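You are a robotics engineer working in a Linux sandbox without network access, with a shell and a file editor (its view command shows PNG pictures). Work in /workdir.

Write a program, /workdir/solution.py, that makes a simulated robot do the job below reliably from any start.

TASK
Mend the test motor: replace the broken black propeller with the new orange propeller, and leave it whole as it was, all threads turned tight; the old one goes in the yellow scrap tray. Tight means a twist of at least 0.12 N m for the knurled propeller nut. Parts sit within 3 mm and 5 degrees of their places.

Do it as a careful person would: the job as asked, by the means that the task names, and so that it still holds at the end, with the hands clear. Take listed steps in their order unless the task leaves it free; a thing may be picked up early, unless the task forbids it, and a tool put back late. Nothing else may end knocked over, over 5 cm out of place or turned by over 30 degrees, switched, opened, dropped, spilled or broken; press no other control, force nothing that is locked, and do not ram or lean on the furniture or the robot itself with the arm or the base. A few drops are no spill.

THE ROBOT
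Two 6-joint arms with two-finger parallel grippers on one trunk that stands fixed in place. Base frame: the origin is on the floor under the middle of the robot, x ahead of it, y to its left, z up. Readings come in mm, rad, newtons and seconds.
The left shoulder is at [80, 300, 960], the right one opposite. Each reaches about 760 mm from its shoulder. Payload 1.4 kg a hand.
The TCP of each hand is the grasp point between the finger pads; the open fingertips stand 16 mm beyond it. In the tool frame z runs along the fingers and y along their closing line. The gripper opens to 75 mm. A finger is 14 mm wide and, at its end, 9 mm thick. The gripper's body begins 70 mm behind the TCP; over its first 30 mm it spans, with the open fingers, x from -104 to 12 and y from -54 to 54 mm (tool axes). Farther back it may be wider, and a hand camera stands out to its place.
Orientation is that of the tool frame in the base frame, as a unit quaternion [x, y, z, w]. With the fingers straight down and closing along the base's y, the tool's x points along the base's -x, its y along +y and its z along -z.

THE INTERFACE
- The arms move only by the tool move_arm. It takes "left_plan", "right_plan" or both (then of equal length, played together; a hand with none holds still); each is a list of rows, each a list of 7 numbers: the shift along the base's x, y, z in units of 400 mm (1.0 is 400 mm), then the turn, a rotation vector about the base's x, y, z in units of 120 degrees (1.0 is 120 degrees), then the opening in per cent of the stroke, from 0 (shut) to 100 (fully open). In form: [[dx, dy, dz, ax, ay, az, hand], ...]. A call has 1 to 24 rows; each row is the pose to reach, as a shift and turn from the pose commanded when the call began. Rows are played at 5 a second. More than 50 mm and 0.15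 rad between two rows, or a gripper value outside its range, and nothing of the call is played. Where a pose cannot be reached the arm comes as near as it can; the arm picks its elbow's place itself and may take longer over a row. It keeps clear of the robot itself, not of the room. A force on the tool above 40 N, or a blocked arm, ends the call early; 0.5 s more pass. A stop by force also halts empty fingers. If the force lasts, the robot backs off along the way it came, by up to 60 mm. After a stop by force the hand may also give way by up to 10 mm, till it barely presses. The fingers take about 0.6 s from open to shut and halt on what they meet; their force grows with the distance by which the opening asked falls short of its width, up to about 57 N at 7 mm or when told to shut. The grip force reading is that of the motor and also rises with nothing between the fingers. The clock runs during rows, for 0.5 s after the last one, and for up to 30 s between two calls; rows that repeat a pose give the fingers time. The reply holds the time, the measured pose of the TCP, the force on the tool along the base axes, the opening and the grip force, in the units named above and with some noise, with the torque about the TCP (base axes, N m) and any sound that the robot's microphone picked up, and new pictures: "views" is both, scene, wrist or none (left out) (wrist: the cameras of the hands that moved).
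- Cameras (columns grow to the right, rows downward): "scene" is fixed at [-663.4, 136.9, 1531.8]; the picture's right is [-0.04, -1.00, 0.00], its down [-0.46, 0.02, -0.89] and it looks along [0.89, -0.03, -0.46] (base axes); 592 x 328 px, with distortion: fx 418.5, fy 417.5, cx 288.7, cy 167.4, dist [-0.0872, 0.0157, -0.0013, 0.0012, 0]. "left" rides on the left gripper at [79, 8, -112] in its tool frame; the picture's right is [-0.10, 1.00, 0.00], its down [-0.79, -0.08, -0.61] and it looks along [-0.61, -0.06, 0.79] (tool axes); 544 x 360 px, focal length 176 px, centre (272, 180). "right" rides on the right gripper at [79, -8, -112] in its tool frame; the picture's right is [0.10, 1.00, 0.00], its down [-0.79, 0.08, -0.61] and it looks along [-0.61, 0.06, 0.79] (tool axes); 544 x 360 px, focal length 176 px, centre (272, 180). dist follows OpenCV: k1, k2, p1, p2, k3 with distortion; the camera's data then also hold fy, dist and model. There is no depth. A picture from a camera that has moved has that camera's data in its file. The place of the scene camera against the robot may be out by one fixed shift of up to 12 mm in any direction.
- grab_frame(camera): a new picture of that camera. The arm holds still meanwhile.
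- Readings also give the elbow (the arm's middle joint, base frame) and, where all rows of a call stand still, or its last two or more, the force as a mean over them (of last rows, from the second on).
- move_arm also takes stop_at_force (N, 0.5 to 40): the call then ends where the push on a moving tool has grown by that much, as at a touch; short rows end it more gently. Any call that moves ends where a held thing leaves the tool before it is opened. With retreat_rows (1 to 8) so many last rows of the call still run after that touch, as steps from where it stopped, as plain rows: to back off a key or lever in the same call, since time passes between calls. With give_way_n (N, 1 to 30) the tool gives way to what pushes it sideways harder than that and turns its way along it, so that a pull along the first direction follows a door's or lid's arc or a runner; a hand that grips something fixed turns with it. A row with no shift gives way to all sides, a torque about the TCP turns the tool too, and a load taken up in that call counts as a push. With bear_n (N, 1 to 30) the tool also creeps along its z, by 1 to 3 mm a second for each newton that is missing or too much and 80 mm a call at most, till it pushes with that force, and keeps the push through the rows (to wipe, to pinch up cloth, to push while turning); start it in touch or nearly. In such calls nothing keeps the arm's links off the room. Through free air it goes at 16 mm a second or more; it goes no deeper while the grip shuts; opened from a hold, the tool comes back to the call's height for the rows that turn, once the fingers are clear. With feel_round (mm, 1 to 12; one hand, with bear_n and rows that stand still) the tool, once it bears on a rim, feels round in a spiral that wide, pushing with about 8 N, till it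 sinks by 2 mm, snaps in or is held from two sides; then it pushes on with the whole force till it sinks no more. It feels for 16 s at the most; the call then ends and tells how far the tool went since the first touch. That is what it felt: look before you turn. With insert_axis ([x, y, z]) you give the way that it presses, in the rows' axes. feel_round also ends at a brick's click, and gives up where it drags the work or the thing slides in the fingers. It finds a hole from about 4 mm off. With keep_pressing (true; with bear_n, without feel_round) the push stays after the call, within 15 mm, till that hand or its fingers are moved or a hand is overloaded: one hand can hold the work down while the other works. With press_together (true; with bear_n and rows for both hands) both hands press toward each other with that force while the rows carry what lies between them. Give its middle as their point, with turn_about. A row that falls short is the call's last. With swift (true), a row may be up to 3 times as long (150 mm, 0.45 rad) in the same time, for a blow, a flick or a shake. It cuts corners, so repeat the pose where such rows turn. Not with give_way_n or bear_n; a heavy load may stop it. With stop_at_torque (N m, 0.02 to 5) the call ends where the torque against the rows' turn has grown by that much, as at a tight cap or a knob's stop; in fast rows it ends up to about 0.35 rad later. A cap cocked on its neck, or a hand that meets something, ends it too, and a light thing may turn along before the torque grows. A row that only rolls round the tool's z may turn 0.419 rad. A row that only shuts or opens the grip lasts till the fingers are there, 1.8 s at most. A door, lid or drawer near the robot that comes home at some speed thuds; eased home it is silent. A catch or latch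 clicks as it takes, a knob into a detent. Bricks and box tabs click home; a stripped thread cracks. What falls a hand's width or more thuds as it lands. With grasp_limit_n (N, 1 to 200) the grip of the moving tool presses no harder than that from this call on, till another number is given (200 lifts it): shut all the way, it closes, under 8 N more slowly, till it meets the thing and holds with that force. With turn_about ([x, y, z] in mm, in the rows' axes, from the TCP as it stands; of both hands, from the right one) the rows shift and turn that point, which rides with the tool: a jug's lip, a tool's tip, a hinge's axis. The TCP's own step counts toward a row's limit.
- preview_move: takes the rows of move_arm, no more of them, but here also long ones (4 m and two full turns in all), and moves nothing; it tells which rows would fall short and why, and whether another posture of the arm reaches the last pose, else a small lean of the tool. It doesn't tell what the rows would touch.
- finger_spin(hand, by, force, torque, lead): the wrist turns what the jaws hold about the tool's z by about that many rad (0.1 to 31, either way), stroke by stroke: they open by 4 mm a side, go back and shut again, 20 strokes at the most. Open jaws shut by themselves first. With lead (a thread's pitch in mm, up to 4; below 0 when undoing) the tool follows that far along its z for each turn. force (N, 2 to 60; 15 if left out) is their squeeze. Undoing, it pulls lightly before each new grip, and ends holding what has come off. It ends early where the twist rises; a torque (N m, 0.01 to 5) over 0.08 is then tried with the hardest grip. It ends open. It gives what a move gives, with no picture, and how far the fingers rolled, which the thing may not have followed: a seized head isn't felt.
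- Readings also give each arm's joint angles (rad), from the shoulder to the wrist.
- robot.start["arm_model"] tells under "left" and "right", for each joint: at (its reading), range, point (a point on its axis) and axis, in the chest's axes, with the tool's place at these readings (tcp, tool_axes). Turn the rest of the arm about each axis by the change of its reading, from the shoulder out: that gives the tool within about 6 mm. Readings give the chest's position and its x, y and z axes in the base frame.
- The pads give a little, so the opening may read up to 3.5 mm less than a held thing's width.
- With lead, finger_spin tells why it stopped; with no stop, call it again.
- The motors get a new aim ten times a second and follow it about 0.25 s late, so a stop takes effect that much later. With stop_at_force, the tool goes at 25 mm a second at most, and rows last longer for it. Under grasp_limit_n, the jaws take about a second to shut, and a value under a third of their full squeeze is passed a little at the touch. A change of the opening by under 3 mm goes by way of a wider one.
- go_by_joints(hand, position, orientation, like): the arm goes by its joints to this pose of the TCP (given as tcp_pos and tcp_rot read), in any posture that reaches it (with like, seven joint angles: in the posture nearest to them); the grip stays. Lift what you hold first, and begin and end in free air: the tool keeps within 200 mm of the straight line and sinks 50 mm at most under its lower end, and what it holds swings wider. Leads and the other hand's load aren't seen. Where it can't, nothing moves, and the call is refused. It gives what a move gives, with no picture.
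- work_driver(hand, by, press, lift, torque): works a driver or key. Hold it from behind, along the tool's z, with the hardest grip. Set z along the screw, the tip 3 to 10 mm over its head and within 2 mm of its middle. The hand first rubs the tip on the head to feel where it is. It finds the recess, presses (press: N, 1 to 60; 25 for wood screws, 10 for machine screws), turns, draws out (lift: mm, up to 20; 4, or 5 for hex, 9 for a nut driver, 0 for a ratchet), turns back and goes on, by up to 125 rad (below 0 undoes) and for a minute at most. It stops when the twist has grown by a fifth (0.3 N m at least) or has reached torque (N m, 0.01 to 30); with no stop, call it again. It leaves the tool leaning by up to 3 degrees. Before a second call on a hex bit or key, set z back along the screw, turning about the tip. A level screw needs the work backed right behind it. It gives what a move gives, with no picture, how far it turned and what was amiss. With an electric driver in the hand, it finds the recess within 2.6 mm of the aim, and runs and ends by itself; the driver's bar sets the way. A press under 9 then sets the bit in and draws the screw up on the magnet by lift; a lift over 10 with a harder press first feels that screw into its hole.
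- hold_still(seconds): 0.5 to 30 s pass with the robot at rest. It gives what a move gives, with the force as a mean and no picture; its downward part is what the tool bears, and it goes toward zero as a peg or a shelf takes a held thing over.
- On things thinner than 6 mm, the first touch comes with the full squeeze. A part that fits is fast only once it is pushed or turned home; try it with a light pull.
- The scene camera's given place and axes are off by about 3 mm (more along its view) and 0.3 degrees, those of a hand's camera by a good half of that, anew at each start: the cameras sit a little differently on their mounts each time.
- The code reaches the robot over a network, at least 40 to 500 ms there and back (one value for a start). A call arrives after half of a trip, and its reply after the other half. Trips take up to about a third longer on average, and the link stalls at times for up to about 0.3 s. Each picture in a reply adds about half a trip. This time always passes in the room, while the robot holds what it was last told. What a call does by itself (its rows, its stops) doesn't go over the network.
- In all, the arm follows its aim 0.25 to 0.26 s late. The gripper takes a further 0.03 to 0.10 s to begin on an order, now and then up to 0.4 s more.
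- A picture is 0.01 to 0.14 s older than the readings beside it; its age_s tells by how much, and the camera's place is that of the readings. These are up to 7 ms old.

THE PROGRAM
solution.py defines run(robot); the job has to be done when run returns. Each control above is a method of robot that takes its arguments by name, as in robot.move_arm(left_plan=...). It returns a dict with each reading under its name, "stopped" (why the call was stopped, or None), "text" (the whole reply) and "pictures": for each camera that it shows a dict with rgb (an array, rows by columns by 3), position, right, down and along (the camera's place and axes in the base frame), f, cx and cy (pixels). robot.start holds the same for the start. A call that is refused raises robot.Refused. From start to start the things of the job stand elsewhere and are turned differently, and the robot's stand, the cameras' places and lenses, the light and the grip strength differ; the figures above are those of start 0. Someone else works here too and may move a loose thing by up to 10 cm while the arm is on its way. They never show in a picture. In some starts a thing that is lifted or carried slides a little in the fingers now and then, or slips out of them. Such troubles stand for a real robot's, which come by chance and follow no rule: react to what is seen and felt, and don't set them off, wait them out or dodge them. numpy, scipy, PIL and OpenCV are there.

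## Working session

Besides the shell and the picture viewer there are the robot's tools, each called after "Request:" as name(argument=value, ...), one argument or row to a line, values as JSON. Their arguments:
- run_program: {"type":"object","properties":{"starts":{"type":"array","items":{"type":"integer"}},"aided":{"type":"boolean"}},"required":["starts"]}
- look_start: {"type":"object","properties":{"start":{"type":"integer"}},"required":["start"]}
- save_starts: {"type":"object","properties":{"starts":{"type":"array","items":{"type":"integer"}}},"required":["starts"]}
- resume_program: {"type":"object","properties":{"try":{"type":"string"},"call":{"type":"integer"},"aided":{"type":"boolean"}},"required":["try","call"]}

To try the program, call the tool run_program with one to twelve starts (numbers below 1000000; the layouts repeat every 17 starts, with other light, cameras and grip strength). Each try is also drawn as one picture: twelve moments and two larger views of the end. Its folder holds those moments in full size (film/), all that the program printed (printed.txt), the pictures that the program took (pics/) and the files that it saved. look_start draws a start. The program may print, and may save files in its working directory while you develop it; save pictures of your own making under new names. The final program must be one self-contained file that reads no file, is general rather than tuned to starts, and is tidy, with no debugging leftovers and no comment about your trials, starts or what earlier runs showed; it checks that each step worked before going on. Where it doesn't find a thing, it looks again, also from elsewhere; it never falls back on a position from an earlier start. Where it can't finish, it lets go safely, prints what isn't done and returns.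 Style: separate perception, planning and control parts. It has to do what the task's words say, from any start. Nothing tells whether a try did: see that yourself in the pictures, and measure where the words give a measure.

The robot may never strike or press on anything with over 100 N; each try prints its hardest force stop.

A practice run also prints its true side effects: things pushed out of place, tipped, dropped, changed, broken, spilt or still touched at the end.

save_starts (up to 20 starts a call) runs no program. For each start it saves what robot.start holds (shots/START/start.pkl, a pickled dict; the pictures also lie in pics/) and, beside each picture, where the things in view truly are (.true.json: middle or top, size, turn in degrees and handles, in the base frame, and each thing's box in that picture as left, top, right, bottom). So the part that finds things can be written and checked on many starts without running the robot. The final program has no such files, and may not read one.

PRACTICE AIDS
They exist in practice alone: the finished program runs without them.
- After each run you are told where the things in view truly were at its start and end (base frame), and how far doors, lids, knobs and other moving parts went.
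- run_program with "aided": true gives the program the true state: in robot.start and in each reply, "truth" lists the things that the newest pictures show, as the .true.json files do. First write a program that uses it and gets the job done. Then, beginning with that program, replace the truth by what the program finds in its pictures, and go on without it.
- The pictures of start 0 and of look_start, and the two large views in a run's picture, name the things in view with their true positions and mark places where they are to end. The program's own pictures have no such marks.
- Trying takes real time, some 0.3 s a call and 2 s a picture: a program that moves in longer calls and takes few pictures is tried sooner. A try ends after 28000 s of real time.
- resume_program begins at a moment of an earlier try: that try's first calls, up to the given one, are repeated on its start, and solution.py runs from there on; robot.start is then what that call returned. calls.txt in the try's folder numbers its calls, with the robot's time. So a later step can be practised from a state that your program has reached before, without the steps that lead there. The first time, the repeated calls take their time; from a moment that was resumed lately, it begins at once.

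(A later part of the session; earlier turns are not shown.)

```bash
cd /workdir && wc -l src/* dev/main.py && cat src/a_geometry.py src/b_shapes.py
```

```text
      0 src/__pycache__
    157 src/a_geometry.py
    123 src/b_shapes.py
    416 src/c_perception.py
    177 src/d_planning.py
    205 src/e_control.py
    447 src/f_job.py
     73 dev/main.py
   1598 totalwc: src/__pycache__: Is a directory
```

```bash
cd /workdir && cat src/c_perception.py
```

```text
# =============================================================================
# Perception
# =============================================================================

# A shape fitted to a picture: its pose, what the picture tells about that pose
# (an information matrix), the share of its outline that was found, and in how many points.
Match = namedtuple("Match", "pose information score count", defaults=(np.zeros((6, 6)), 0.0, 0))

# The table round the stand, as a grid of cells.
CELL = 2.0
GRID = np.moveaxis(np.mgrid[-400:400:CELL, -400:400:CELL], 0, -1)


def cells_of(points):
    """The grid's indices under some points."""
    cells = np.clip(np.round((points[..., :2] - GRID[0, 0]) / CELL).astype(int), 0, len(GRID) - 1)
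    return cells[..., 0], cells[..., 1]


def hull(pixels):
    return cv2.convexHull(pixels.astype(np.float32), returnPoints=False)[:, 0]


def camera_pose(picture):
    axes = np.c_[picture["right"], picture["down"], picture["along"]]
    return pose(picture["position"], turn(rotvec(axes)))


class View:
    """A picture of a hand camera, with the camera's pose and what the hand hides."""

    def __init__(self, picture, camera):
        self.rgb, self.camera = picture["rgb"], camera
        self.focal, self.centre = picture["f"], np.array([picture["cx"], picture["cy"]]) - 0.5
        self.size = np.array(self.rgb.shape[1::-1])
        self.hidden = np.zeros(self.rgb.shape[:2], bool)
        self.shows_stand = False

    @cached_property
    def colours(self):
        """Red, green and blue, balanced on the grey parts of the picture."""
        image = self.rgb.astype(np.float32)
        value = image.mean(2)
        grey = (value > 90) & (image.max(2) < 245) & (np.ptp(image, axis=2) < 0.25 * value)
        if grey.sum() > 500:
            image /= np.median(image[grey] / value[grey][:, None], axis=0)
        return image.transpose(2, 0, 1)

    @cached_property
    def cues(self):
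        red, green, blue = self.colours
        value = (red + green + blue) / 3
        return {"bright": value, "dark": -value, "red": red - green, "orange": red - 0.7 * blue,
                "yellow": (red + green) / 2 - blue, "brass": 0.9 * green - 0.4 * red - blue}

    @cached_property
    def masks(self):
        red, green, blue = self.colours
        return {"red": (green < 0.5 * red) & (green - blue < 0.14 * red) & (red > 60),
                "orange": (green < 0.68 * red) & (green - blue > 0.14 * red) & (blue < 0.42 * red) & (red > 110),
                "yellow": (blue < 0.7 * green) & (green > 0.62 * red) & (red > 50),
                "brass": (blue < 0.7 * green) & (green > 0.62 * red),
                "dark": (red < 90) & (green < 90) & (blue < 100)}

    def mask(self, colour):
        """The pixels of one colour."""
        return self.masks[colour] & ~self.hidden

    def blobs(self, colour, least):
        """Middle and area of each patch of a colour, the largest first."""
        _, _, stats, middles = cv2.connectedComponentsWithStats(self.mask(colour).astype(np.uint8))
        found = [(middle, area) for middle, area in zip(middles[1:], stats[1:, 4]) if area >= least]
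        return sorted(found, key=lambda blob: -blob[1])

    def area(self, shape):
        mask = np.zeros(self.hidden.shape, np.uint8)
        for piece in shape:
            self.paint(mask, piece.points)
        return mask > 0

    def covered(self, frame, shape, colour):
        """The share of a shape's picture that shows a colour."""
        area = self.area(placed(frame, shape))
        return self.mask(colour)[area].sum() / max(area.sum(), 1)

    def lacks(self, part, place, others):
        """Whether a part's place is in plain sight, past the `others`, and the part is not there."""
        area = self.area(placed(place, part.shape))
        free = area & ~self.hidden & ~self.area(others)
        middle = carry(place, part.middle)
        return (self.inside(self.project(middle)) and self.local(middle)[2] > 50 and free.sum() > 0.6 * area.sum()
                and self.mask(part.colour)[free].mean() < 0.15)

    def hide_hand(self, tool, side, opening):
        mask = np.zeros(self.hidden.shape, np.uint8)
        for finger in finger_outlines(side, opening):
            root = [[8, finger[-1, 1], -70], [8, finger[0, 1], -72], [-100, finger[-1, 1], -50]]
            self.paint(mask, carry(tool, np.r_[finger, root]))
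        body = np.r_[box(12, 12, -64, 64, -88, -70), box(-104, -104, -64, 64, -88, -48)]
        self.paint(mask, carry(tool, body))
        self.hidden |= cv2.dilate(mask, np.ones((5, 5))) > 0

    def paint(self, mask, points, value=1, border=1):
        pixels = self.project(points)
        polygon = np.round(pixels[hull(pixels)] * 8).astype(np.int32)
        cv2.fillPoly(mask, [polygon], value, shift=3)
        cv2.polylines(mask, [polygon], True, value, border, shift=3)

    def local(self, points):
        return carry(inverse(self.camera), points)

    def project(self, points):
        seen = self.local(points)
        return seen[..., :2] / np.maximum(seen[..., 2:], 5) * self.focal + self.centre

    def ray(self, pixel):
        return self.camera[:3, :3] @ unit(np.r_[(pixel - self.centre) / self.focal, 1])

    def on_plane(self, pixel, height):
        """Where a pixel's ray meets a level plane."""
        ray = self.ray(pixel)
        return self.camera[:3, 3] + ray * (height - self.camera[2, 3]) / min(ray[2], -0.05)

    def inside(self, pixels):
        return ((pixels >= 3) & (pixels < self.size - 4)).all(-1)

    def sample(self, image, pixels):
        pixels = pixels.astype(np.float32)
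        return cv2.remap(image, pixels[..., 0], pixels[..., 1], cv2.INTER_LINEAR,
                         borderMode=cv2.BORDER_REPLICATE)

    def from_above(self, image, height):
        """An image laid out on the grid at a height, and the cells that are in sight."""
        points = np.dstack([GRID, np.full(GRID.shape[:2], height)])
        pixels = self.project(points)
        seen = self.inside(pixels) & (self.local(points)[..., 2] > 30)
        seen &= self.sample(self.hidden.astype(np.float32), pixels) == 0
        return self.sample(image.astype(np.float32), pixels), seen

    def outline(self, frame, shape):
        """Points on a shape's visible outline, their outward normals in the picture and their cues."""
        layers = np.zeros(self.hidden.shape, np.uint8)
        found = [(np.zeros((0, 3)), np.zeros((0, 2)), np.zeros(0, int))]
        for layer, piece in enumerate(shape, 1):
            points = carry(frame, piece.points)
            depth, pixels = self.local(points)[:, 2], self.project(points)
            if depth.min() < 10:
                continue
            self.paint(layers, points, layer, border=3)
            if piece.cue is None:
                continue
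            if piece.line:
                way = 1 if cv2.contourArea(pixels.astype(np.float32), True) > 0 else -1
                order = np.arange(len(points))[::way]
            else:
                order = np.r_[hull(pixels), hull(pixels)[0]]
            sides = np.diff(pixels[order], axis=0)
            lengths = norm(sides)
            ends = np.r_[0, np.cumsum(lengths)]
            along = np.arange(1.0, ends[-1], 2.0)
            side = np.searchsorted(ends, along, "right") - 1
            share = (along - ends[side]) / lengths[side]
            off_corner = (lengths[side] < 8) | (np.minimum(share, 1 - share) * lengths[side] > 1.5)
            side, share = side[off_corner], share[off_corner]
            first, second = order[side], order[side + 1]
            share = share / (share + (1 - share) * depth[second] / depth[first])
            found.append((piece.points[first] + (piece.points[second] - piece.points[first]) * share[:, None],
                          sides[side, ::-1] * [1, -1] / lengths[side, None], np.full(len(side), layer)))
        points, normals, layer = map(np.concatenate, zip(*found))
        pixels = np.round(self.project(carry(frame, points))).astype(int)
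        layers[self.hidden] = 255
        seen = self.inside(pixels)
        seen[seen] = layers[pixels[seen, 1], pixels[seen, 0]] <= layer[seen]
        return points[seen], normals[seen], np.array([shape[k - 1].cue for k in layer[seen]])

    def edges(self, pixels, normals, cues, reach):
        """Distance along each normal to the nearest good edge, and that edge's strength."""
        steps = np.arange(-reach - 1, reach + 1.01, 0.25)
        lines = pixels[:, None] + steps[:, None] * normals[:, None]
        aside = 0.8 * normals[:, None, ::-1] * [1, -1]
        profile = np.zeros(lines.shape[:2])
        for cue in set(cues):
            own = cues == cue
            profile[own] = np.mean([self.sample(self.cues[cue], lines[own] + k * aside[own])
                                    for k in (-1, 0, 1)], axis=0)
        fall, steps = profile[:, :-6] - profile[:, 6:], steps[3:-3]
        peaks = np.zeros_like(fall)
        peaks[:, 1:-1] = fall[:, 1:-1] * ((fall[:, 1:-1] >= fall[:, :-2]) & (fall[:, 1:-1] > fall[:, 2:]))
        best = (peaks * np.exp(-0.5 * (steps / reach) ** 2)).argmax(1)[:, None]
        strength = np.take_along_axis(peaks, best, 1)
        near = np.clip(best + np.arange(-4, 5), 0, len(steps) - 1)
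        weights = np.maximum(np.take_along_axis(fall, near, 1) - 0.7 * strength, 0) + 1e-6
        return (weights * steps[near]).sum(1) / weights.sum(1), strength[:, 0]

    def slide(self, frame, shape, reach):
        """Shift a shape across the picture, by up to `reach` pixels, to where it fits best."""
        points, normals, cues = self.outline(frame, shape)
        if len(points) < 8:
            return frame
        pixels = self.project(carry(frame, points))
        steps = np.arange(-reach, reach + 0.1, 1.5)
        shifts = np.stack(np.meshgrid(steps, steps), -1).reshape(-1, 2)
        support = np.zeros(len(shifts))
        for cue in set(cues):
            moved, out = pixels[cues == cue, None] + shifts, 1.5 * normals[cues == cue, None]
            fall = self.sample(self.cues[cue], moved - out) - self.sample(self.cues[cue], moved + out)
            support += np.clip(fall - 6, 0, 30).sum(0)
        shift = shifts[(support * (1 - 0.1 * (norm(shifts) / reach) ** 2)).argmax()]
        depth = self.local(carry(frame, points))[:, 2].mean()
        return pose(self.camera[:3, :2] @ shift * depth / self.focal) @ frame

    def fit(self, guess, shape, doubt, start=None, reaches=(5, 3, 2, 2)):
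        """Fit a shape's outline to the picture. `doubt` is the covariance of `guess`, in its own axes."""
        frame, prior = guess if start is None else start, np.linalg.inv(doubt)
        for reach in reaches:
            points, normals, cues = self.outline(frame, shape)
            if len(points) < 8:
                return Match(frame)
            pixels = self.project(carry(frame, points))
            distance, strength = self.edges(pixels, normals, cues, reach)
            goals = pixels + distance[:, None] * normals
            for scale in (reach / 2, reach / 4, reach / 4):
                seen = self.local(carry(frame, points))
                miss = ((goals - self.project(carry(frame, points))) * normals).sum(1)
                pull = np.c_[normals, -(normals * seen[:, :2]).sum(1) / seen[:, 2]] * self.focal / seen[:, 2:]
                pull = pull @ self.camera[:3, :3].T @ frame[:3, :3]
                slopes = np.c_[pull, np.cross(points, pull)]
                weights = np.clip((strength - 5) / 15, 0, 1) / (1 + (miss / scale) ** 2)
                information = slopes.T @ (slopes * weights[:, None])
                push = slopes.T @ (weights * miss) - prior @ twist(inverse(guess) @ frame)
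                frame = frame @ nudge(np.linalg.solve(information + prior, push))
        found = (np.abs(miss) < 0.8) & (strength > 8)
        return Match(frame, information, found.mean(), found.sum())


def best(matches):
    return max(matches, key=lambda match: match.score, default=Match(None))


def measure_mount(picture, mount, side, opening):
    """The camera's true pose on the hand, from how it sees the fingers."""
    shape = [Piece(finger, "dark", True) for finger in finger_outlines(side, opening)]
    match = View(picture, mount).fit(np.eye(4), shape, spread(2, 2, 2, 0.002, 0.002, 0.002), reaches=(8, 5, 3, 2))
    return Match(inverse(match.pose) @ mount, score=match.score)


def find_stand(view):
    """The motor stand in the base frame, from a red patch that may be its nose cone."""
    shape = STAND + placed(level(UP * CONE.seat), CONE.shape)
    middle, matches = CONE.seat + CONE.middle[2], []
    for pixel, area in view.blobs("red", 40):
        cone = view.on_plane(pixel, TABLE_HEIGHT + middle)
        size = np.sqrt(area) * view.local(cone)[2] / view.focal
        if not (20 < size < 55 and norm(cone[:2]) < 800):
            continue
        for yaw in np.radians(np.arange(0, 360, 15)):
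            guess = level(cone - UP * middle, yaw)
            match = view.fit(guess, shape, spread(20, 20, 20, 0.06, 0.06, 0.15),
                             view.slide(guess, STAND, 12), (8, 5, 3, 2))
            if view.covered(match.pose, [LABEL], "yellow") > 0.3:
                matches.append(match)
    return best(matches)


def recognise(view, part, guess, doubt, reach=12):
    """Fit a part where it is expected. The score is 0 unless its colour is there too."""
    match = best([view.fit(guess, part.shape, doubt),
                  view.fit(guess, part.shape, doubt, view.slide(guess, part.shape, reach), (8, 5, 3, 2, 2))])
    if match.count < 12 or view.covered(match.pose, part.shape, part.colour) < 0.3:
        return Match(guess)
    return match


def footprint(frame, shape, cells):
    """How far each cell of a square grid round the origin lies from under a shape."""
    outside = np.ones((cells, cells), np.uint8)
    for piece in placed(frame, shape):
        corners = piece.points[:, 1::-1] / CELL + cells // 2
        cv2.fillConvexPoly(outside, np.round(corners[hull(corners)]).astype(np.int32), 0)
    return CELL * cv2.distanceTransform(outside, cv2.DIST_L2, 5)


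def likely_places(views, part, rest):
    """Where the views together show most of a part's colour in its outline, as it lies at `rest`."""
    layers = [view.from_above(view.mask(part.colour), carry(rest, part.middle)[2]) for view in views]
    share = sum(colour * seen for colour, seen in layers) / (0.5 + sum(seen for _, seen in layers))
    yaws = np.arange(0, max(part.period, 0.01), np.radians(5))
    answers = []
    for yaw in yaws:
        away = footprint(level(0, yaw) @ rest, part.shape, 2 * int(norm(part.points).max() / CELL) + 15)
        under, around = away == 0, (away > 4) & (away < 13)
        answers.append(cv2.filter2D(share, -1, under / under.sum() - 0.7 * around / around.sum()))
    answer = np.max(answers, axis=0)
    for _ in range(4):
        cell = np.unravel_index(answer.argmax(), answer.shape)
        if answer[cell] > 0.12:
            yield level([*GRID[cell], 0], yaws[np.argmax([layer[cell] for layer in answers])]) @ rest
        answer[norm(GRID - GRID[cell]) < 25] = 0


def confirm(views, part, guess):
    """Refine a guess over several views. The score is that of the second best of them."""
    doubt, play = spread(8, 8, 4, 0.03, 0.03, 0.08), spread(1.5, 1.5, 1, 0.01, 0.01, 0.01)
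    scores = []
    for view in 2 * views:
        match = recognise(view, part, guess, doubt + play, reach=6)
        if match.score > 0.5:
            step = twist(inverse(guess) @ match.pose)
            if step @ np.linalg.solve(doubt + play, step) < 25:
                guess, doubt = match.pose, np.linalg.inv(np.linalg.inv(doubt + play) + match.information)
            else:
                match = Match(guess)
        scores.append(match.score)
    return Match(guess, score=sorted([0.0] + scores[len(views):])[-2])


def search(views, part, rests):
    """Look for a part anywhere on the table, lying in one of the ways given."""
    return best([confirm(views, part, guess) for rest in rests for guess in likely_places(views, part, rest)])


def find_on_shaft(views, part):
    """A propeller on the shaft, however it is turned."""
    doubt = spread(1, 1, 1, 0.01, 0.01, 0.15)
    matches = [views[-1].fit(level(UP * part.seat, yaw), part.shape, doubt, reaches=(8, 5, 3, 2))
               for yaw in np.radians(np.arange(0, 360, 15))]
    place = max(matches, key=lambda match: match.count).pose
    return best([confirm(views, part, place @ level(0, yaw)) for yaw in (0, np.pi)])


def bare_table(views):
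    """The cells in which some view shows smooth table top, of the same grey as round the stand."""
    ring = (norm(GRID) > 85) & (norm(GRID) < 130)
    bare = np.zeros(GRID.shape[:2], bool)
    for view in views:
        image = np.log(cv2.GaussianBlur(view.colours.transpose(1, 2, 0).copy(), (0, 0), 1) + 20)
        rough = cv2.morphologyEx(image, cv2.MORPH_GRADIENT, np.ones((3, 3))).max(2)
        layers, seen = view.from_above(np.dstack([image, rough]), 0.0)
        if (ring & seen).sum() > 500:
            shade = layers[..., :3] - np.median(layers[ring & seen, :3], axis=0)
            bare |= seen & (layers[..., 3] < 0.06) & (np.ptp(shade, axis=2) < 0.1) & (np.abs(shade[..., 1]) < 0.4)
    bare = cv2.medianBlur(bare.astype(np.uint8), 5) & (footprint(np.eye(4), STAND, len(GRID)) > 0)
    _, patches = cv2.connectedComponents(cv2.morphologyEx(bare, cv2.MORPH_OPEN, np.ones((3, 3))), connectivity=4)
    return (patches > 0) & np.isin(patches, patches[ring])


class Calibration:
    """Where a hand truly is, in the frame of the stand.

    The offsets of the six joint readings, the stand's place and yaw and a shift of
    the hand on its wrist are estimated from sights of the stand, those from
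    postures like the present one counting most.
    """

    DOUBT = np.array([0.012, 0.012, 0.012, 0.06, 0.06, 0.06, 40, 40, 10, 0.1, 1.5, 1.5, 2.5])

    def __init__(self, chain, mount, stand=np.eye(4)):
        self.chain, self.mount, self.sights = chain, mount, []
        self.prior = np.r_[np.zeros(6), stand[:3, 3], heading(stand[:, 0]), np.zeros(3)]
        self.values = self.prior.copy()
        self.covariance = spread(*self.DOUBT)

    @property
    def base(self):
        return inverse(level(self.values[6:9], self.values[9]))

    @property
    def trunk(self):
        """The frame of the robot's body. The offsets turn the hand, but hardly move its TCP."""
        home = self.chain.home
        return self.base @ pose((self.chain.pose(home + self.offsets) - self.chain.pose(home))[:3, 3])

    @property
    def offsets(self):
        return self.values[:6]

    def tool(self, joints):
        return self.base @ self.chain.pose(joints + self.offsets) @ pose(self.values[10:])

    def joints(self, tool, near):
        """The readings at which the tool has a pose, or None."""
        joints = self.chain.solve(inverse(self.base) @ tool @ pose(-self.values[10:]), near + self.offsets)
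        return None if joints is None else joints - self.offsets

    def slopes(self, joints):
        """How the camera moves about the stand's origin as each estimated value grows."""
        tool, jacobian = self.chain.motion(joints + self.offsets)
        axes = self.base[:3, :3]
        spins = axes @ jacobian[3:]
        shifts = axes @ jacobian[:3] + np.cross(carry(self.base, tool[:3, 3]), spins.T).T
        return np.block([[shifts, -axes, np.zeros((3, 1)), axes @ tool[:3, :3]],
                         [spins, np.zeros((3, 3)), -UP[:, None], np.zeros((3, 3))]])

    def doubt(self, joints):
        """Covariance of the stand's apparent pose in a new picture."""
        slopes = self.slopes(joints)
        return (slopes @ self.covariance @ slopes.T + slopes[:, :6] @ slopes[:, :6].T * 0.006 ** 2
                + spread(0.5, 0.5, 0.5, 0.002, 0.002, 0.002))

    def add(self, joints, camera, match):
        """Take in where the stand was seen by a camera that was thought to be at `camera`."""
        self.sights.append((joints, inverse(camera) @ match.pose, match.information))
        for _ in range(3):
            information = np.diag(self.DOUBT ** -2.0)
            push = information @ (self.prior - self.values)
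            for age, (posture, stand, told) in enumerate(reversed(self.sights)):
                slopes = self.slopes(posture)
                play = 0.0003 + 0.0025 * np.sqrt(age) + 0.004 * min(norm(posture - joints), 1)
                noise = slopes[:, :6] @ slopes[:, :6].T * play ** 2 + spread(0.1, 0.1, 0.1, 1e-3, 1e-3, 1e-3)
                weight = told @ np.linalg.inv(np.eye(6) + noise @ told)
                information += slopes.T @ weight @ slopes
                push -= slopes.T @ weight @ twist(self.tool(posture) @ self.mount @ stand)
            self.covariance = np.linalg.inv(information)
            self.values = self.values + self.covariance @ push
```

```bash
cd /workdir && cat src/d_planning.py src/e_control.py
```

```text
# =============================================================================
# Planning
# =============================================================================

# A way to take hold of a part. With a `square` grip it can go straight onto the shaft.
Grip = namedtuple("Grip", "tool opening width square")

PAD = np.array([0.0, 0.0, 10.0])
STROKE = 1.6


def hover(tool, height):
    """A pose on the way to or from a grip: straight above it at first, then back along the fingers."""
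    return raised(tool, min(height, 22)) @ pose(-UP * max(height - 22, 0))


def gap(points, frame, shape):
    """The least distance from some points to the boxes round a shape's pieces."""
    points = carry(inverse(frame), points)
    return min(norm(points - np.clip(points, piece.points.min(0), piece.points.max(0))).min() for piece in shape)


def on_shaft(place):
    return norm(place[:2, 3]) < 4 and place[2, 3] > 90


def on_holder(place):
    return abs(place[2, 3] - HOLDER_HEIGHT) < 9 and tilt(place) < 0.15


def in_tray(place, tray):
    points = carry(inverse(tray) @ place, OLD.points)
    return (np.abs(points) < [126, 50, 45]).all() and points[:, 2].mean() < 25


class Planner:
    """Chooses grips, viewpoints and places to set things down, for one arm."""

    def __init__(self, arm, table, places):
        self.arm, self.places, self.table, self.holder = arm, places, table, None
        self.room = CELL * cv2.distanceTransform(table.astype(np.uint8), cv2.DIST_L2, 5)

    @cached_property
    def unknown(self):
        """How deep each cell lies in what is neither bare table nor one of the job's things."""
        unknown = ~self.table
        for place, shape in [(np.eye(4), STAND)] + [(place, part.shape) for part, place in self.places.items()]:
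            unknown &= footprint(place, shape, len(GRID)) > 45
        return CELL * cv2.distanceTransform(unknown.astype(np.uint8), cv2.DIST_L2, 5)

    def overhang(self, tool, opening):
        """How far the low parts of the hand reach over what is not known."""
        hand = carry(tool, hand_points(opening))
        return self.unknown[cells_of(hand[hand[:, 2] < 110])].max(initial=0)

    def yaw(self, place=(0, 0, 0)):
        """The heading of the arm's plane through a place."""
        return heading(self.arm.outward(place))

    def obstacles(self, but):
        things = [(np.eye(4), STAND), (self.arm.calibration.trunk, ROBOT_FRONT)]
        if self.holder is not None:
            things.append((self.holder, HOLDER))
        return things + [(place, TRAY_WALLS if part is TRAY else part.shape)
                         for part, place in self.places.items() if part is not but]

    def clearance(self, tool, opening, part):
        """How near the hand comes to anything but `part` on its way to a pose."""
        hand = hand_points(opening)
        points = np.concatenate([carry(hover(tool, height), hand) for height in (0, 15, 35, 60, 90, 120)])
        return min(gap(points, place, shape) for place, shape in self.obstacles(part))

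    def reach(self, tool, point):
        """The pose leaned about a point of the tool until it is in easy reach, and a cost; or None."""
        joints = self.arm.solve(hover(tool, 40), margin=0.05)
        if joints is None:
            return None, np.inf
        axes = self.arm.calibration.tool(joints)[:3, :3]
        leaned = pose(carry(tool, point) - axes @ point, axes)
        cost = 60 * angle_between(tool, leaned) + 12 * max(0, 1.1 - joints[2]) + abs(joints[5]) ** 2
        return leaned, cost

    # ---- grips

    def grips(self, part, place):
        """Grips on a part, before reach and clearance are looked at, each with a cost."""
        if part.period:
            yaws = heading(place[:, 0]) + np.array([0, np.pi])
        else:
            yaws = self.yaw(place[:3, 3]) + np.linspace(-2, 2, 17)
        opening = part.width + 19
        if not (part is NEW and on_holder(place)):
            for pitch in [0] if on_shaft(place) else [0, -0.35, 0.45]:
                for yaw in yaws:
                    tool = grasp(place[:3, 3] + UP * part.hold, yaw) @ pose(PAD, turn([0, pitch, 0])) @ pose(-PAD)
                    yield Grip(tool, opening, part.width, not pitch), 40 if pitch else 0
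        if part.period and not on_shaft(place):
            for side in (0, np.pi):
                blade = place @ level(0, side) @ pose(BLADE_GRIP, turn([BLADE_PITCH, 0, 0]))
                for yaw in (0, np.pi):
                    yield Grip(blade @ grasp(0, yaw) @ pose(-PAD), 44, 20, False), 30

    def grip(self, part, place):
        """The best grip on a part, or None."""
        floor = min(carry(place, part.points)[:, 2].min(), 5 if on_holder(place) else np.inf) + 1
        chosen, least = None, np.inf
        for grip, cost in self.grips(part, place):
            tool, strain = self.reach(grip.tool, PAD)
            if cost + strain >= least:
                continue
            hand = carry(tool, hand_points(grip.opening))
            lift = max(0, floor - hand[:, 2].min())
            square = grip.square and angle_between(tool, grip.tool) < 0.02
            clearance = self.clearance(raised(tool, lift), grip.opening, part)
            cost += (strain + 4 * lift + 30 * (square != grip.square) + 3 * max(0, 12 - clearance)
                     + 0.4 * self.overhang(tool, grip.opening))
            if cost < least and clearance > 1 and lift < 8:
                chosen, least = grip._replace(tool=raised(tool, lift), square=square), cost
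        return chosen

    # ---- places

    def spot(self, part, hold, opening):
        """Where on the bare table to set down a part that the hand holds at `hold`, or None."""
        cells = GRID[::6, ::6][(self.room[::6, ::6] > 25) & (norm(GRID[::6, ::6]) < 230)]
        options = []
        for yaw in np.radians(np.arange(0, 360, 15)):
            outline = carry(level(0, yaw), part.points[::3])[:, :2]
            room = self.room[cells_of(cells[:, None] + outline)].min(1)
            away = cells - self.arm.shoulder[:2]
            wrist = np.abs(wrap(heading(-(level(0, yaw) @ inverse(hold))[:, 0]) - heading(away.T)))
            costs = 0.5 * norm(cells) - np.minimum(room, 50) + np.maximum(np.abs(norm(away) - 340) - 60, 0) + 5 * wrist ** 2
            fit = (room > 10) & (wrist < 2)
            options += [(cost, *cell, yaw) for cost, cell in zip(costs[fit], cells[fit])]
        for _, x, y, yaw in sorted(options):
            place = level([x, y, 0], yaw)
            tool = place @ inverse(hold)
            if (self.overhang(tool, opening) < 15
                    and min(gap(carry(place, part.points), *thing) for thing in self.obstacles(part)) > 25
                    and self.arm.solve(hover(tool, 40), lean=0, margin=0.05) is not None
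                    and self.clearance(tool, opening, part) > 12):
                grip = self.grip(part, place)
                if grip and grip.square:
                    return place
        return None

    def over_tray(self, hold, opening):
        """The tool's pose for leaving the old propeller in the tray, as low as may be; or None."""
        chosen, least = None, np.inf
        for along, yaw, roll in product((-20, 0, 20), (0, np.pi), (0, -0.3, 0.3, -0.55, 0.55)):
            place = self.places[TRAY] @ level([along, 0, 0], yaw) @ pose([-11, 0, 0], turn([roll, 0, 0]))
            tool, cost = self.reach(place @ inverse(hold), hold[:3, 3])
            cost = 0.3 * cost + 20 * abs(roll) + 0.1 * abs(along)
            if cost >= least:
                continue
            points = np.r_[carry(tool @ hold, OLD.points), carry(tool, hand_points(opening))]
            tool = raised(tool, TRAY_FLOOR + 2 - points[:, 2].min())
            while cost + (tool @ hold)[2, 3] < min(least, 100):
                if self.clearance(tool, opening, OLD) > 6:
                    chosen, least = tool, cost + (tool @ hold)[2, 3]
                tool = raised(tool, 3)
        return chosen

    def mounting_yaw(self, part, hold, yaws):
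        """Of the yaws that a held part may have on the shaft, the easiest for the arm."""
        return min(yaws, key=lambda yaw: self.reach(level(UP * part.seat, yaw) @ inverse(hold), PAD)[1])

    def viewpoints(self, places):
        """Poses from which the hand's camera sees all round some places."""
        for place in places:
            outward = self.arm.outward(place)
            for back, side in ((0, -1.2), (0, 1.2), (0, 0), (100, 0), (100, 1.4), (100, -1.4)):
                point = np.r_[place[:2], 190 + 0.2 * back] - back * outward
                if 200 < norm((point - self.arm.shoulder)[:2]) < 520:
                    yield grasp(point, heading(outward) + side)


# =============================================================================
# Control
# =============================================================================

class Trouble(Exception):
    """A step of the job could not be done."""


class Arm:
    """Moves one arm in the calibrated frame, making up for the friction of its joints.

    A joint comes to rest short of its aim by `band` on the side it came from, and
    off by a slowly changing `bias`; both are learned from the moves in free air.
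    """

    STIFFNESS = np.array([80, 80, 80, 10, 10, 10.0])
    BACKLASH = np.array([0.002, 0, 0, 0, 0, 0])
    ROW_SHIFT, ROW_TURN, MOST_ROWS = 48.0, 0.145, 24

    def __init__(self, robot, side):
        self.robot, self.side = robot, side
        self.chain = Chain(robot.start, side)
        picture = robot.start["pictures"][side]
        given = inverse(self.chain.pose(self.chain.home)) @ camera_pose(picture)
        self.mount = measure_mount(picture, given, side, robot.start[side + "_opening"]).pose
        self.calibration = Calibration(self.chain, self.mount)
        self.aim, self.bias, self.lean = self.chain.home, np.zeros(6), np.zeros(6)
        self.motors, self.slack = self.chain.home, np.zeros(6)
        self.band = np.array([6, 12, 11, 7, 6, 7]) * 1e-3
        self.stroke = 100.0
        self.read(robot.start)

    # ---- readings

    def read(self, reply):
        """Take in a reply; the rounded joint angles are sharpened by the TCP's reading."""
        self.reply = reply
        motors = np.array(reply[self.side + "_joint angles"])[Chain.JOINTS]
        tool, jacobian = self.chain.motion(motors)
        shift, miss = jacobian[:3], reply[self.side + "_tcp_pos"] - tool[:3, 3]
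        motors += shift.T @ np.linalg.solve(shift @ shift.T + 200 ** 2 * np.eye(3), miss)
        self.slack = np.clip(self.slack + motors - self.motors, -self.BACKLASH, self.BACKLASH)
        self.motors = motors

    @property
    def joints(self):
        return self.motors - self.slack

    @property
    def tool(self):
        return self.calibration.tool(self.joints)

    @property
    def opening(self):
        return self.reply[self.side + "_opening"]

    @property
    def twist(self):
        """The torque that the tool bears about the vertical, in N m."""
        return self.reply[self.side + "_moment"][2]

    @property
    def shoulder(self):
        return carry(self.calibration.base, self.chain.points[0])

    def outward(self, place):
        """The level direction from the shoulder to a place."""
        return unit((np.asarray(place) - self.shoulder) * [1, 1, 0])

    def leaned(self, tool, angle):
        """A tool pose with the fingers swung away from the shoulder."""
        return pose(tool[:3, 3], turn(np.cross(self.outward(tool[:3, 3]), UP) * angle) @ tool[:3, :3])

    def solve(self, goal, near=None, lean=0.9, margin=0.025):
        """The joint readings for a pose, leaned by as little as it takes and `lean` at most, or None."""
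        near, angle = self.chain.home if near is None else near, 0.0
        while angle <= lean:
            joints = self.calibration.joints(self.leaned(goal, angle), near)
            lack = 0.2 if joints is None else margin - self.chain.margin(joints)
            if lack <= 0:
                return joints
            angle += np.clip(0.4 * lack, 0.003, 0.08)
        return None

    # ---- commands

    def send(self, aims, **options):
        """Play a list of joint aims, in as many rows and calls as they need."""
        frames, postures = [self.chain.pose(self.aim)], [self.aim]
        for aim in aims:
            aim = np.clip(aim, self.chain.limits[:, 0] + 0.005, self.chain.limits[:, 1] - 0.005)
            step, last = twist(inverse(frames[-1]) @ self.chain.pose(aim)), postures[-1]
            count = int(max(norm(step[:3]) / self.ROW_SHIFT, norm(step[3:]) / self.ROW_TURN) * 1.02) + 1
            for share in np.arange(1, count + 1) / count:
                postures.append(last + share * (aim - last))
                frames.append(self.chain.pose(postures[-1]))
        for first in range(0, len(frames) - 1, self.MOST_ROWS):
            origin, *batch = frames[first:first + self.MOST_ROWS + 1]
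            rows = [[*(frame - origin)[:3, 3] / 400,
                     *rotvec(frame[:3, :3] @ origin[:3, :3].T) / np.radians(120), self.stroke]
                    for frame in batch]
            self.read(self.robot.move_arm(**{self.side + "_plan": np.array(rows).tolist()}, **options))
            self.aim = postures[first + len(batch)]
            if self.reply["stopped"]:
                self.aim, self.lean = self.joints + self.bias, np.zeros(6)
                raise Trouble(f"the arm was stopped ({self.reply['stopped']})")

    def follow(self, path, free=True, load=np.zeros(6)):
        """Pass through a list of joint readings; `load` is a joint torque to add on top."""
        aims, last = [], self.joints
        for joints in path:
            moving = np.abs(joints - last) > 0.0007
            self.lean = np.where(moving, np.sign(joints - last), self.lean)
            last = np.where(moving, joints, last)
            aims.append(joints + self.bias + self.band * self.lean + load / self.STIFFNESS)
        before = self.joints
        self.send(aims + aims[-1:])
        swept = np.ptp([before, *path], axis=0) > 0.01
        self.slack = np.where(swept, self.BACKLASH * self.lean, self.slack)
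        if free:
            short = np.clip(path[-1] - self.joints, -0.015, 0.015)
            self.bias = self.bias + 0.35 * short
            learn = 0.15 * (np.abs(self.joints - before) > 0.003)
            self.band = np.clip(self.band + learn * short * self.lean, 0.002, 0.025)

    def trace(self, course, count):
        """Joint readings along a course, a function from 0..1 to poses, easing in and out."""
        shares = np.arange(1, count + 1) / count
        if count > 2:
            shares = np.r_[shares[0] / 2, shares[:-1], 1 - shares[0] / 3, 1]
        path = [self.joints]
        for share in shares:
            path.append(self.solve(course(share), path[-1]))
            if path[-1] is None:
                raise Trouble("a pose is out of reach")
        return path[1:]

    def move(self, goal, step=25.0, **options):
        """Go straight to a pose, by `step` a row."""
        start = self.tool
        count = int(max(norm((goal - start)[:3, 3]) / step, angle_between(start, goal) / 0.13)) + 1
        self.follow(self.trace(lambda share: between(start, goal, share), count), **options)

    def screw(self, start, angle, rise, **options):
        """From the pose `start`, turn about the shaft while rising. Gives the pose aimed at."""
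        def course(share):
            return level(UP * rise * share, angle * share) @ start
        self.follow(self.trace(course, int(abs(angle) / 0.13) + 1), **options)
        return course(1)

    def swing(self, joints, pace=0.1):
        """Go to a posture by the joints."""
        start = self.joints
        count = int(np.max(np.abs(joints - start) * [1, 1, 1, 0.7, 0.7, 0.7]) / pace) + 1
        shares = np.r_[0.4, np.arange(1, count), count - 0.3, count] / count
        self.follow([start + share * (joints - start) for share in shares])

    def settle(self, goal, point=(0, 0, 0), across=0.5, along=1.2, askew=0.02, tries=25):
        """Bring a point that rides with the tool to where it is at `goal`, with the lightest joints that can."""
        axes = self.calibration.tool(self.trace(lambda _: goal, 1)[0])[:3, :3]
        limits = np.array([across, across, along, askew, askew, askew])
        for _ in range(tries):
            tool = self.tool
            miss = np.r_[carry(goal, point) - carry(tool, point), rotvec(axes @ tool[:3, :3].T)] / limits
            if max(norm(miss[:2]), abs(miss[2]), norm(miss[3:])) < 1 and not self.lean[1]:
                return True
            slopes = self.calibration.slopes(self.joints)[:, :6]
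            slopes[:3] += np.cross(slopes[3:].T, carry(tool, point)).T
            slopes /= limits[:, None]
            for movers in ([3, 4, 5], [0, 3, 4, 5], [2, 3, 4, 5], [0, 2, 3, 4, 5], [0, 1, 2, 3, 4, 5]):
                joints = self.joints.copy()
                joints[movers] += np.linalg.lstsq(slopes[:, movers], miss, rcond=None)[0]
                if norm(miss - slopes @ (joints - self.joints)) < 0.8 and self.chain.margin(joints) > 0.01:
                    break
            self.lean = np.zeros(6)
            self.follow([joints])
        return False

    def torques(self, force=(0, 0, 0), moment=(0, 0, 0)):
        """The joint torques with which the tool exerts a force (N) and a moment (N m)."""
        jacobian = self.chain.motion(self.joints + self.calibration.offsets)[1]
        axes = self.calibration.base[:3, :3].T
        return jacobian[:3].T @ axes @ force / 1000 + jacobian[3:].T @ axes @ moment

    def relax(self):
        """Stop pushing on anything."""
        self.lean = np.zeros(6)
        self.follow([self.joints], free=False)

    def open(self, width):
        self.stroke = min(100.0, 100 * width / FULL_OPENING)
        self.send([self.aim] * 2)

    def shut(self, force):
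        self.stroke = 0.0
        self.send([self.aim] * 2, grasp_limit_n=force)

    def snapshot(self):
        """A picture from the hand, at rest."""
        self.send([self.aim], views="wrist")
        view = View(self.reply["pictures"][self.side], self.tool @ self.mount)
        view.hide_hand(self.tool, self.side, self.opening)
        return view
```

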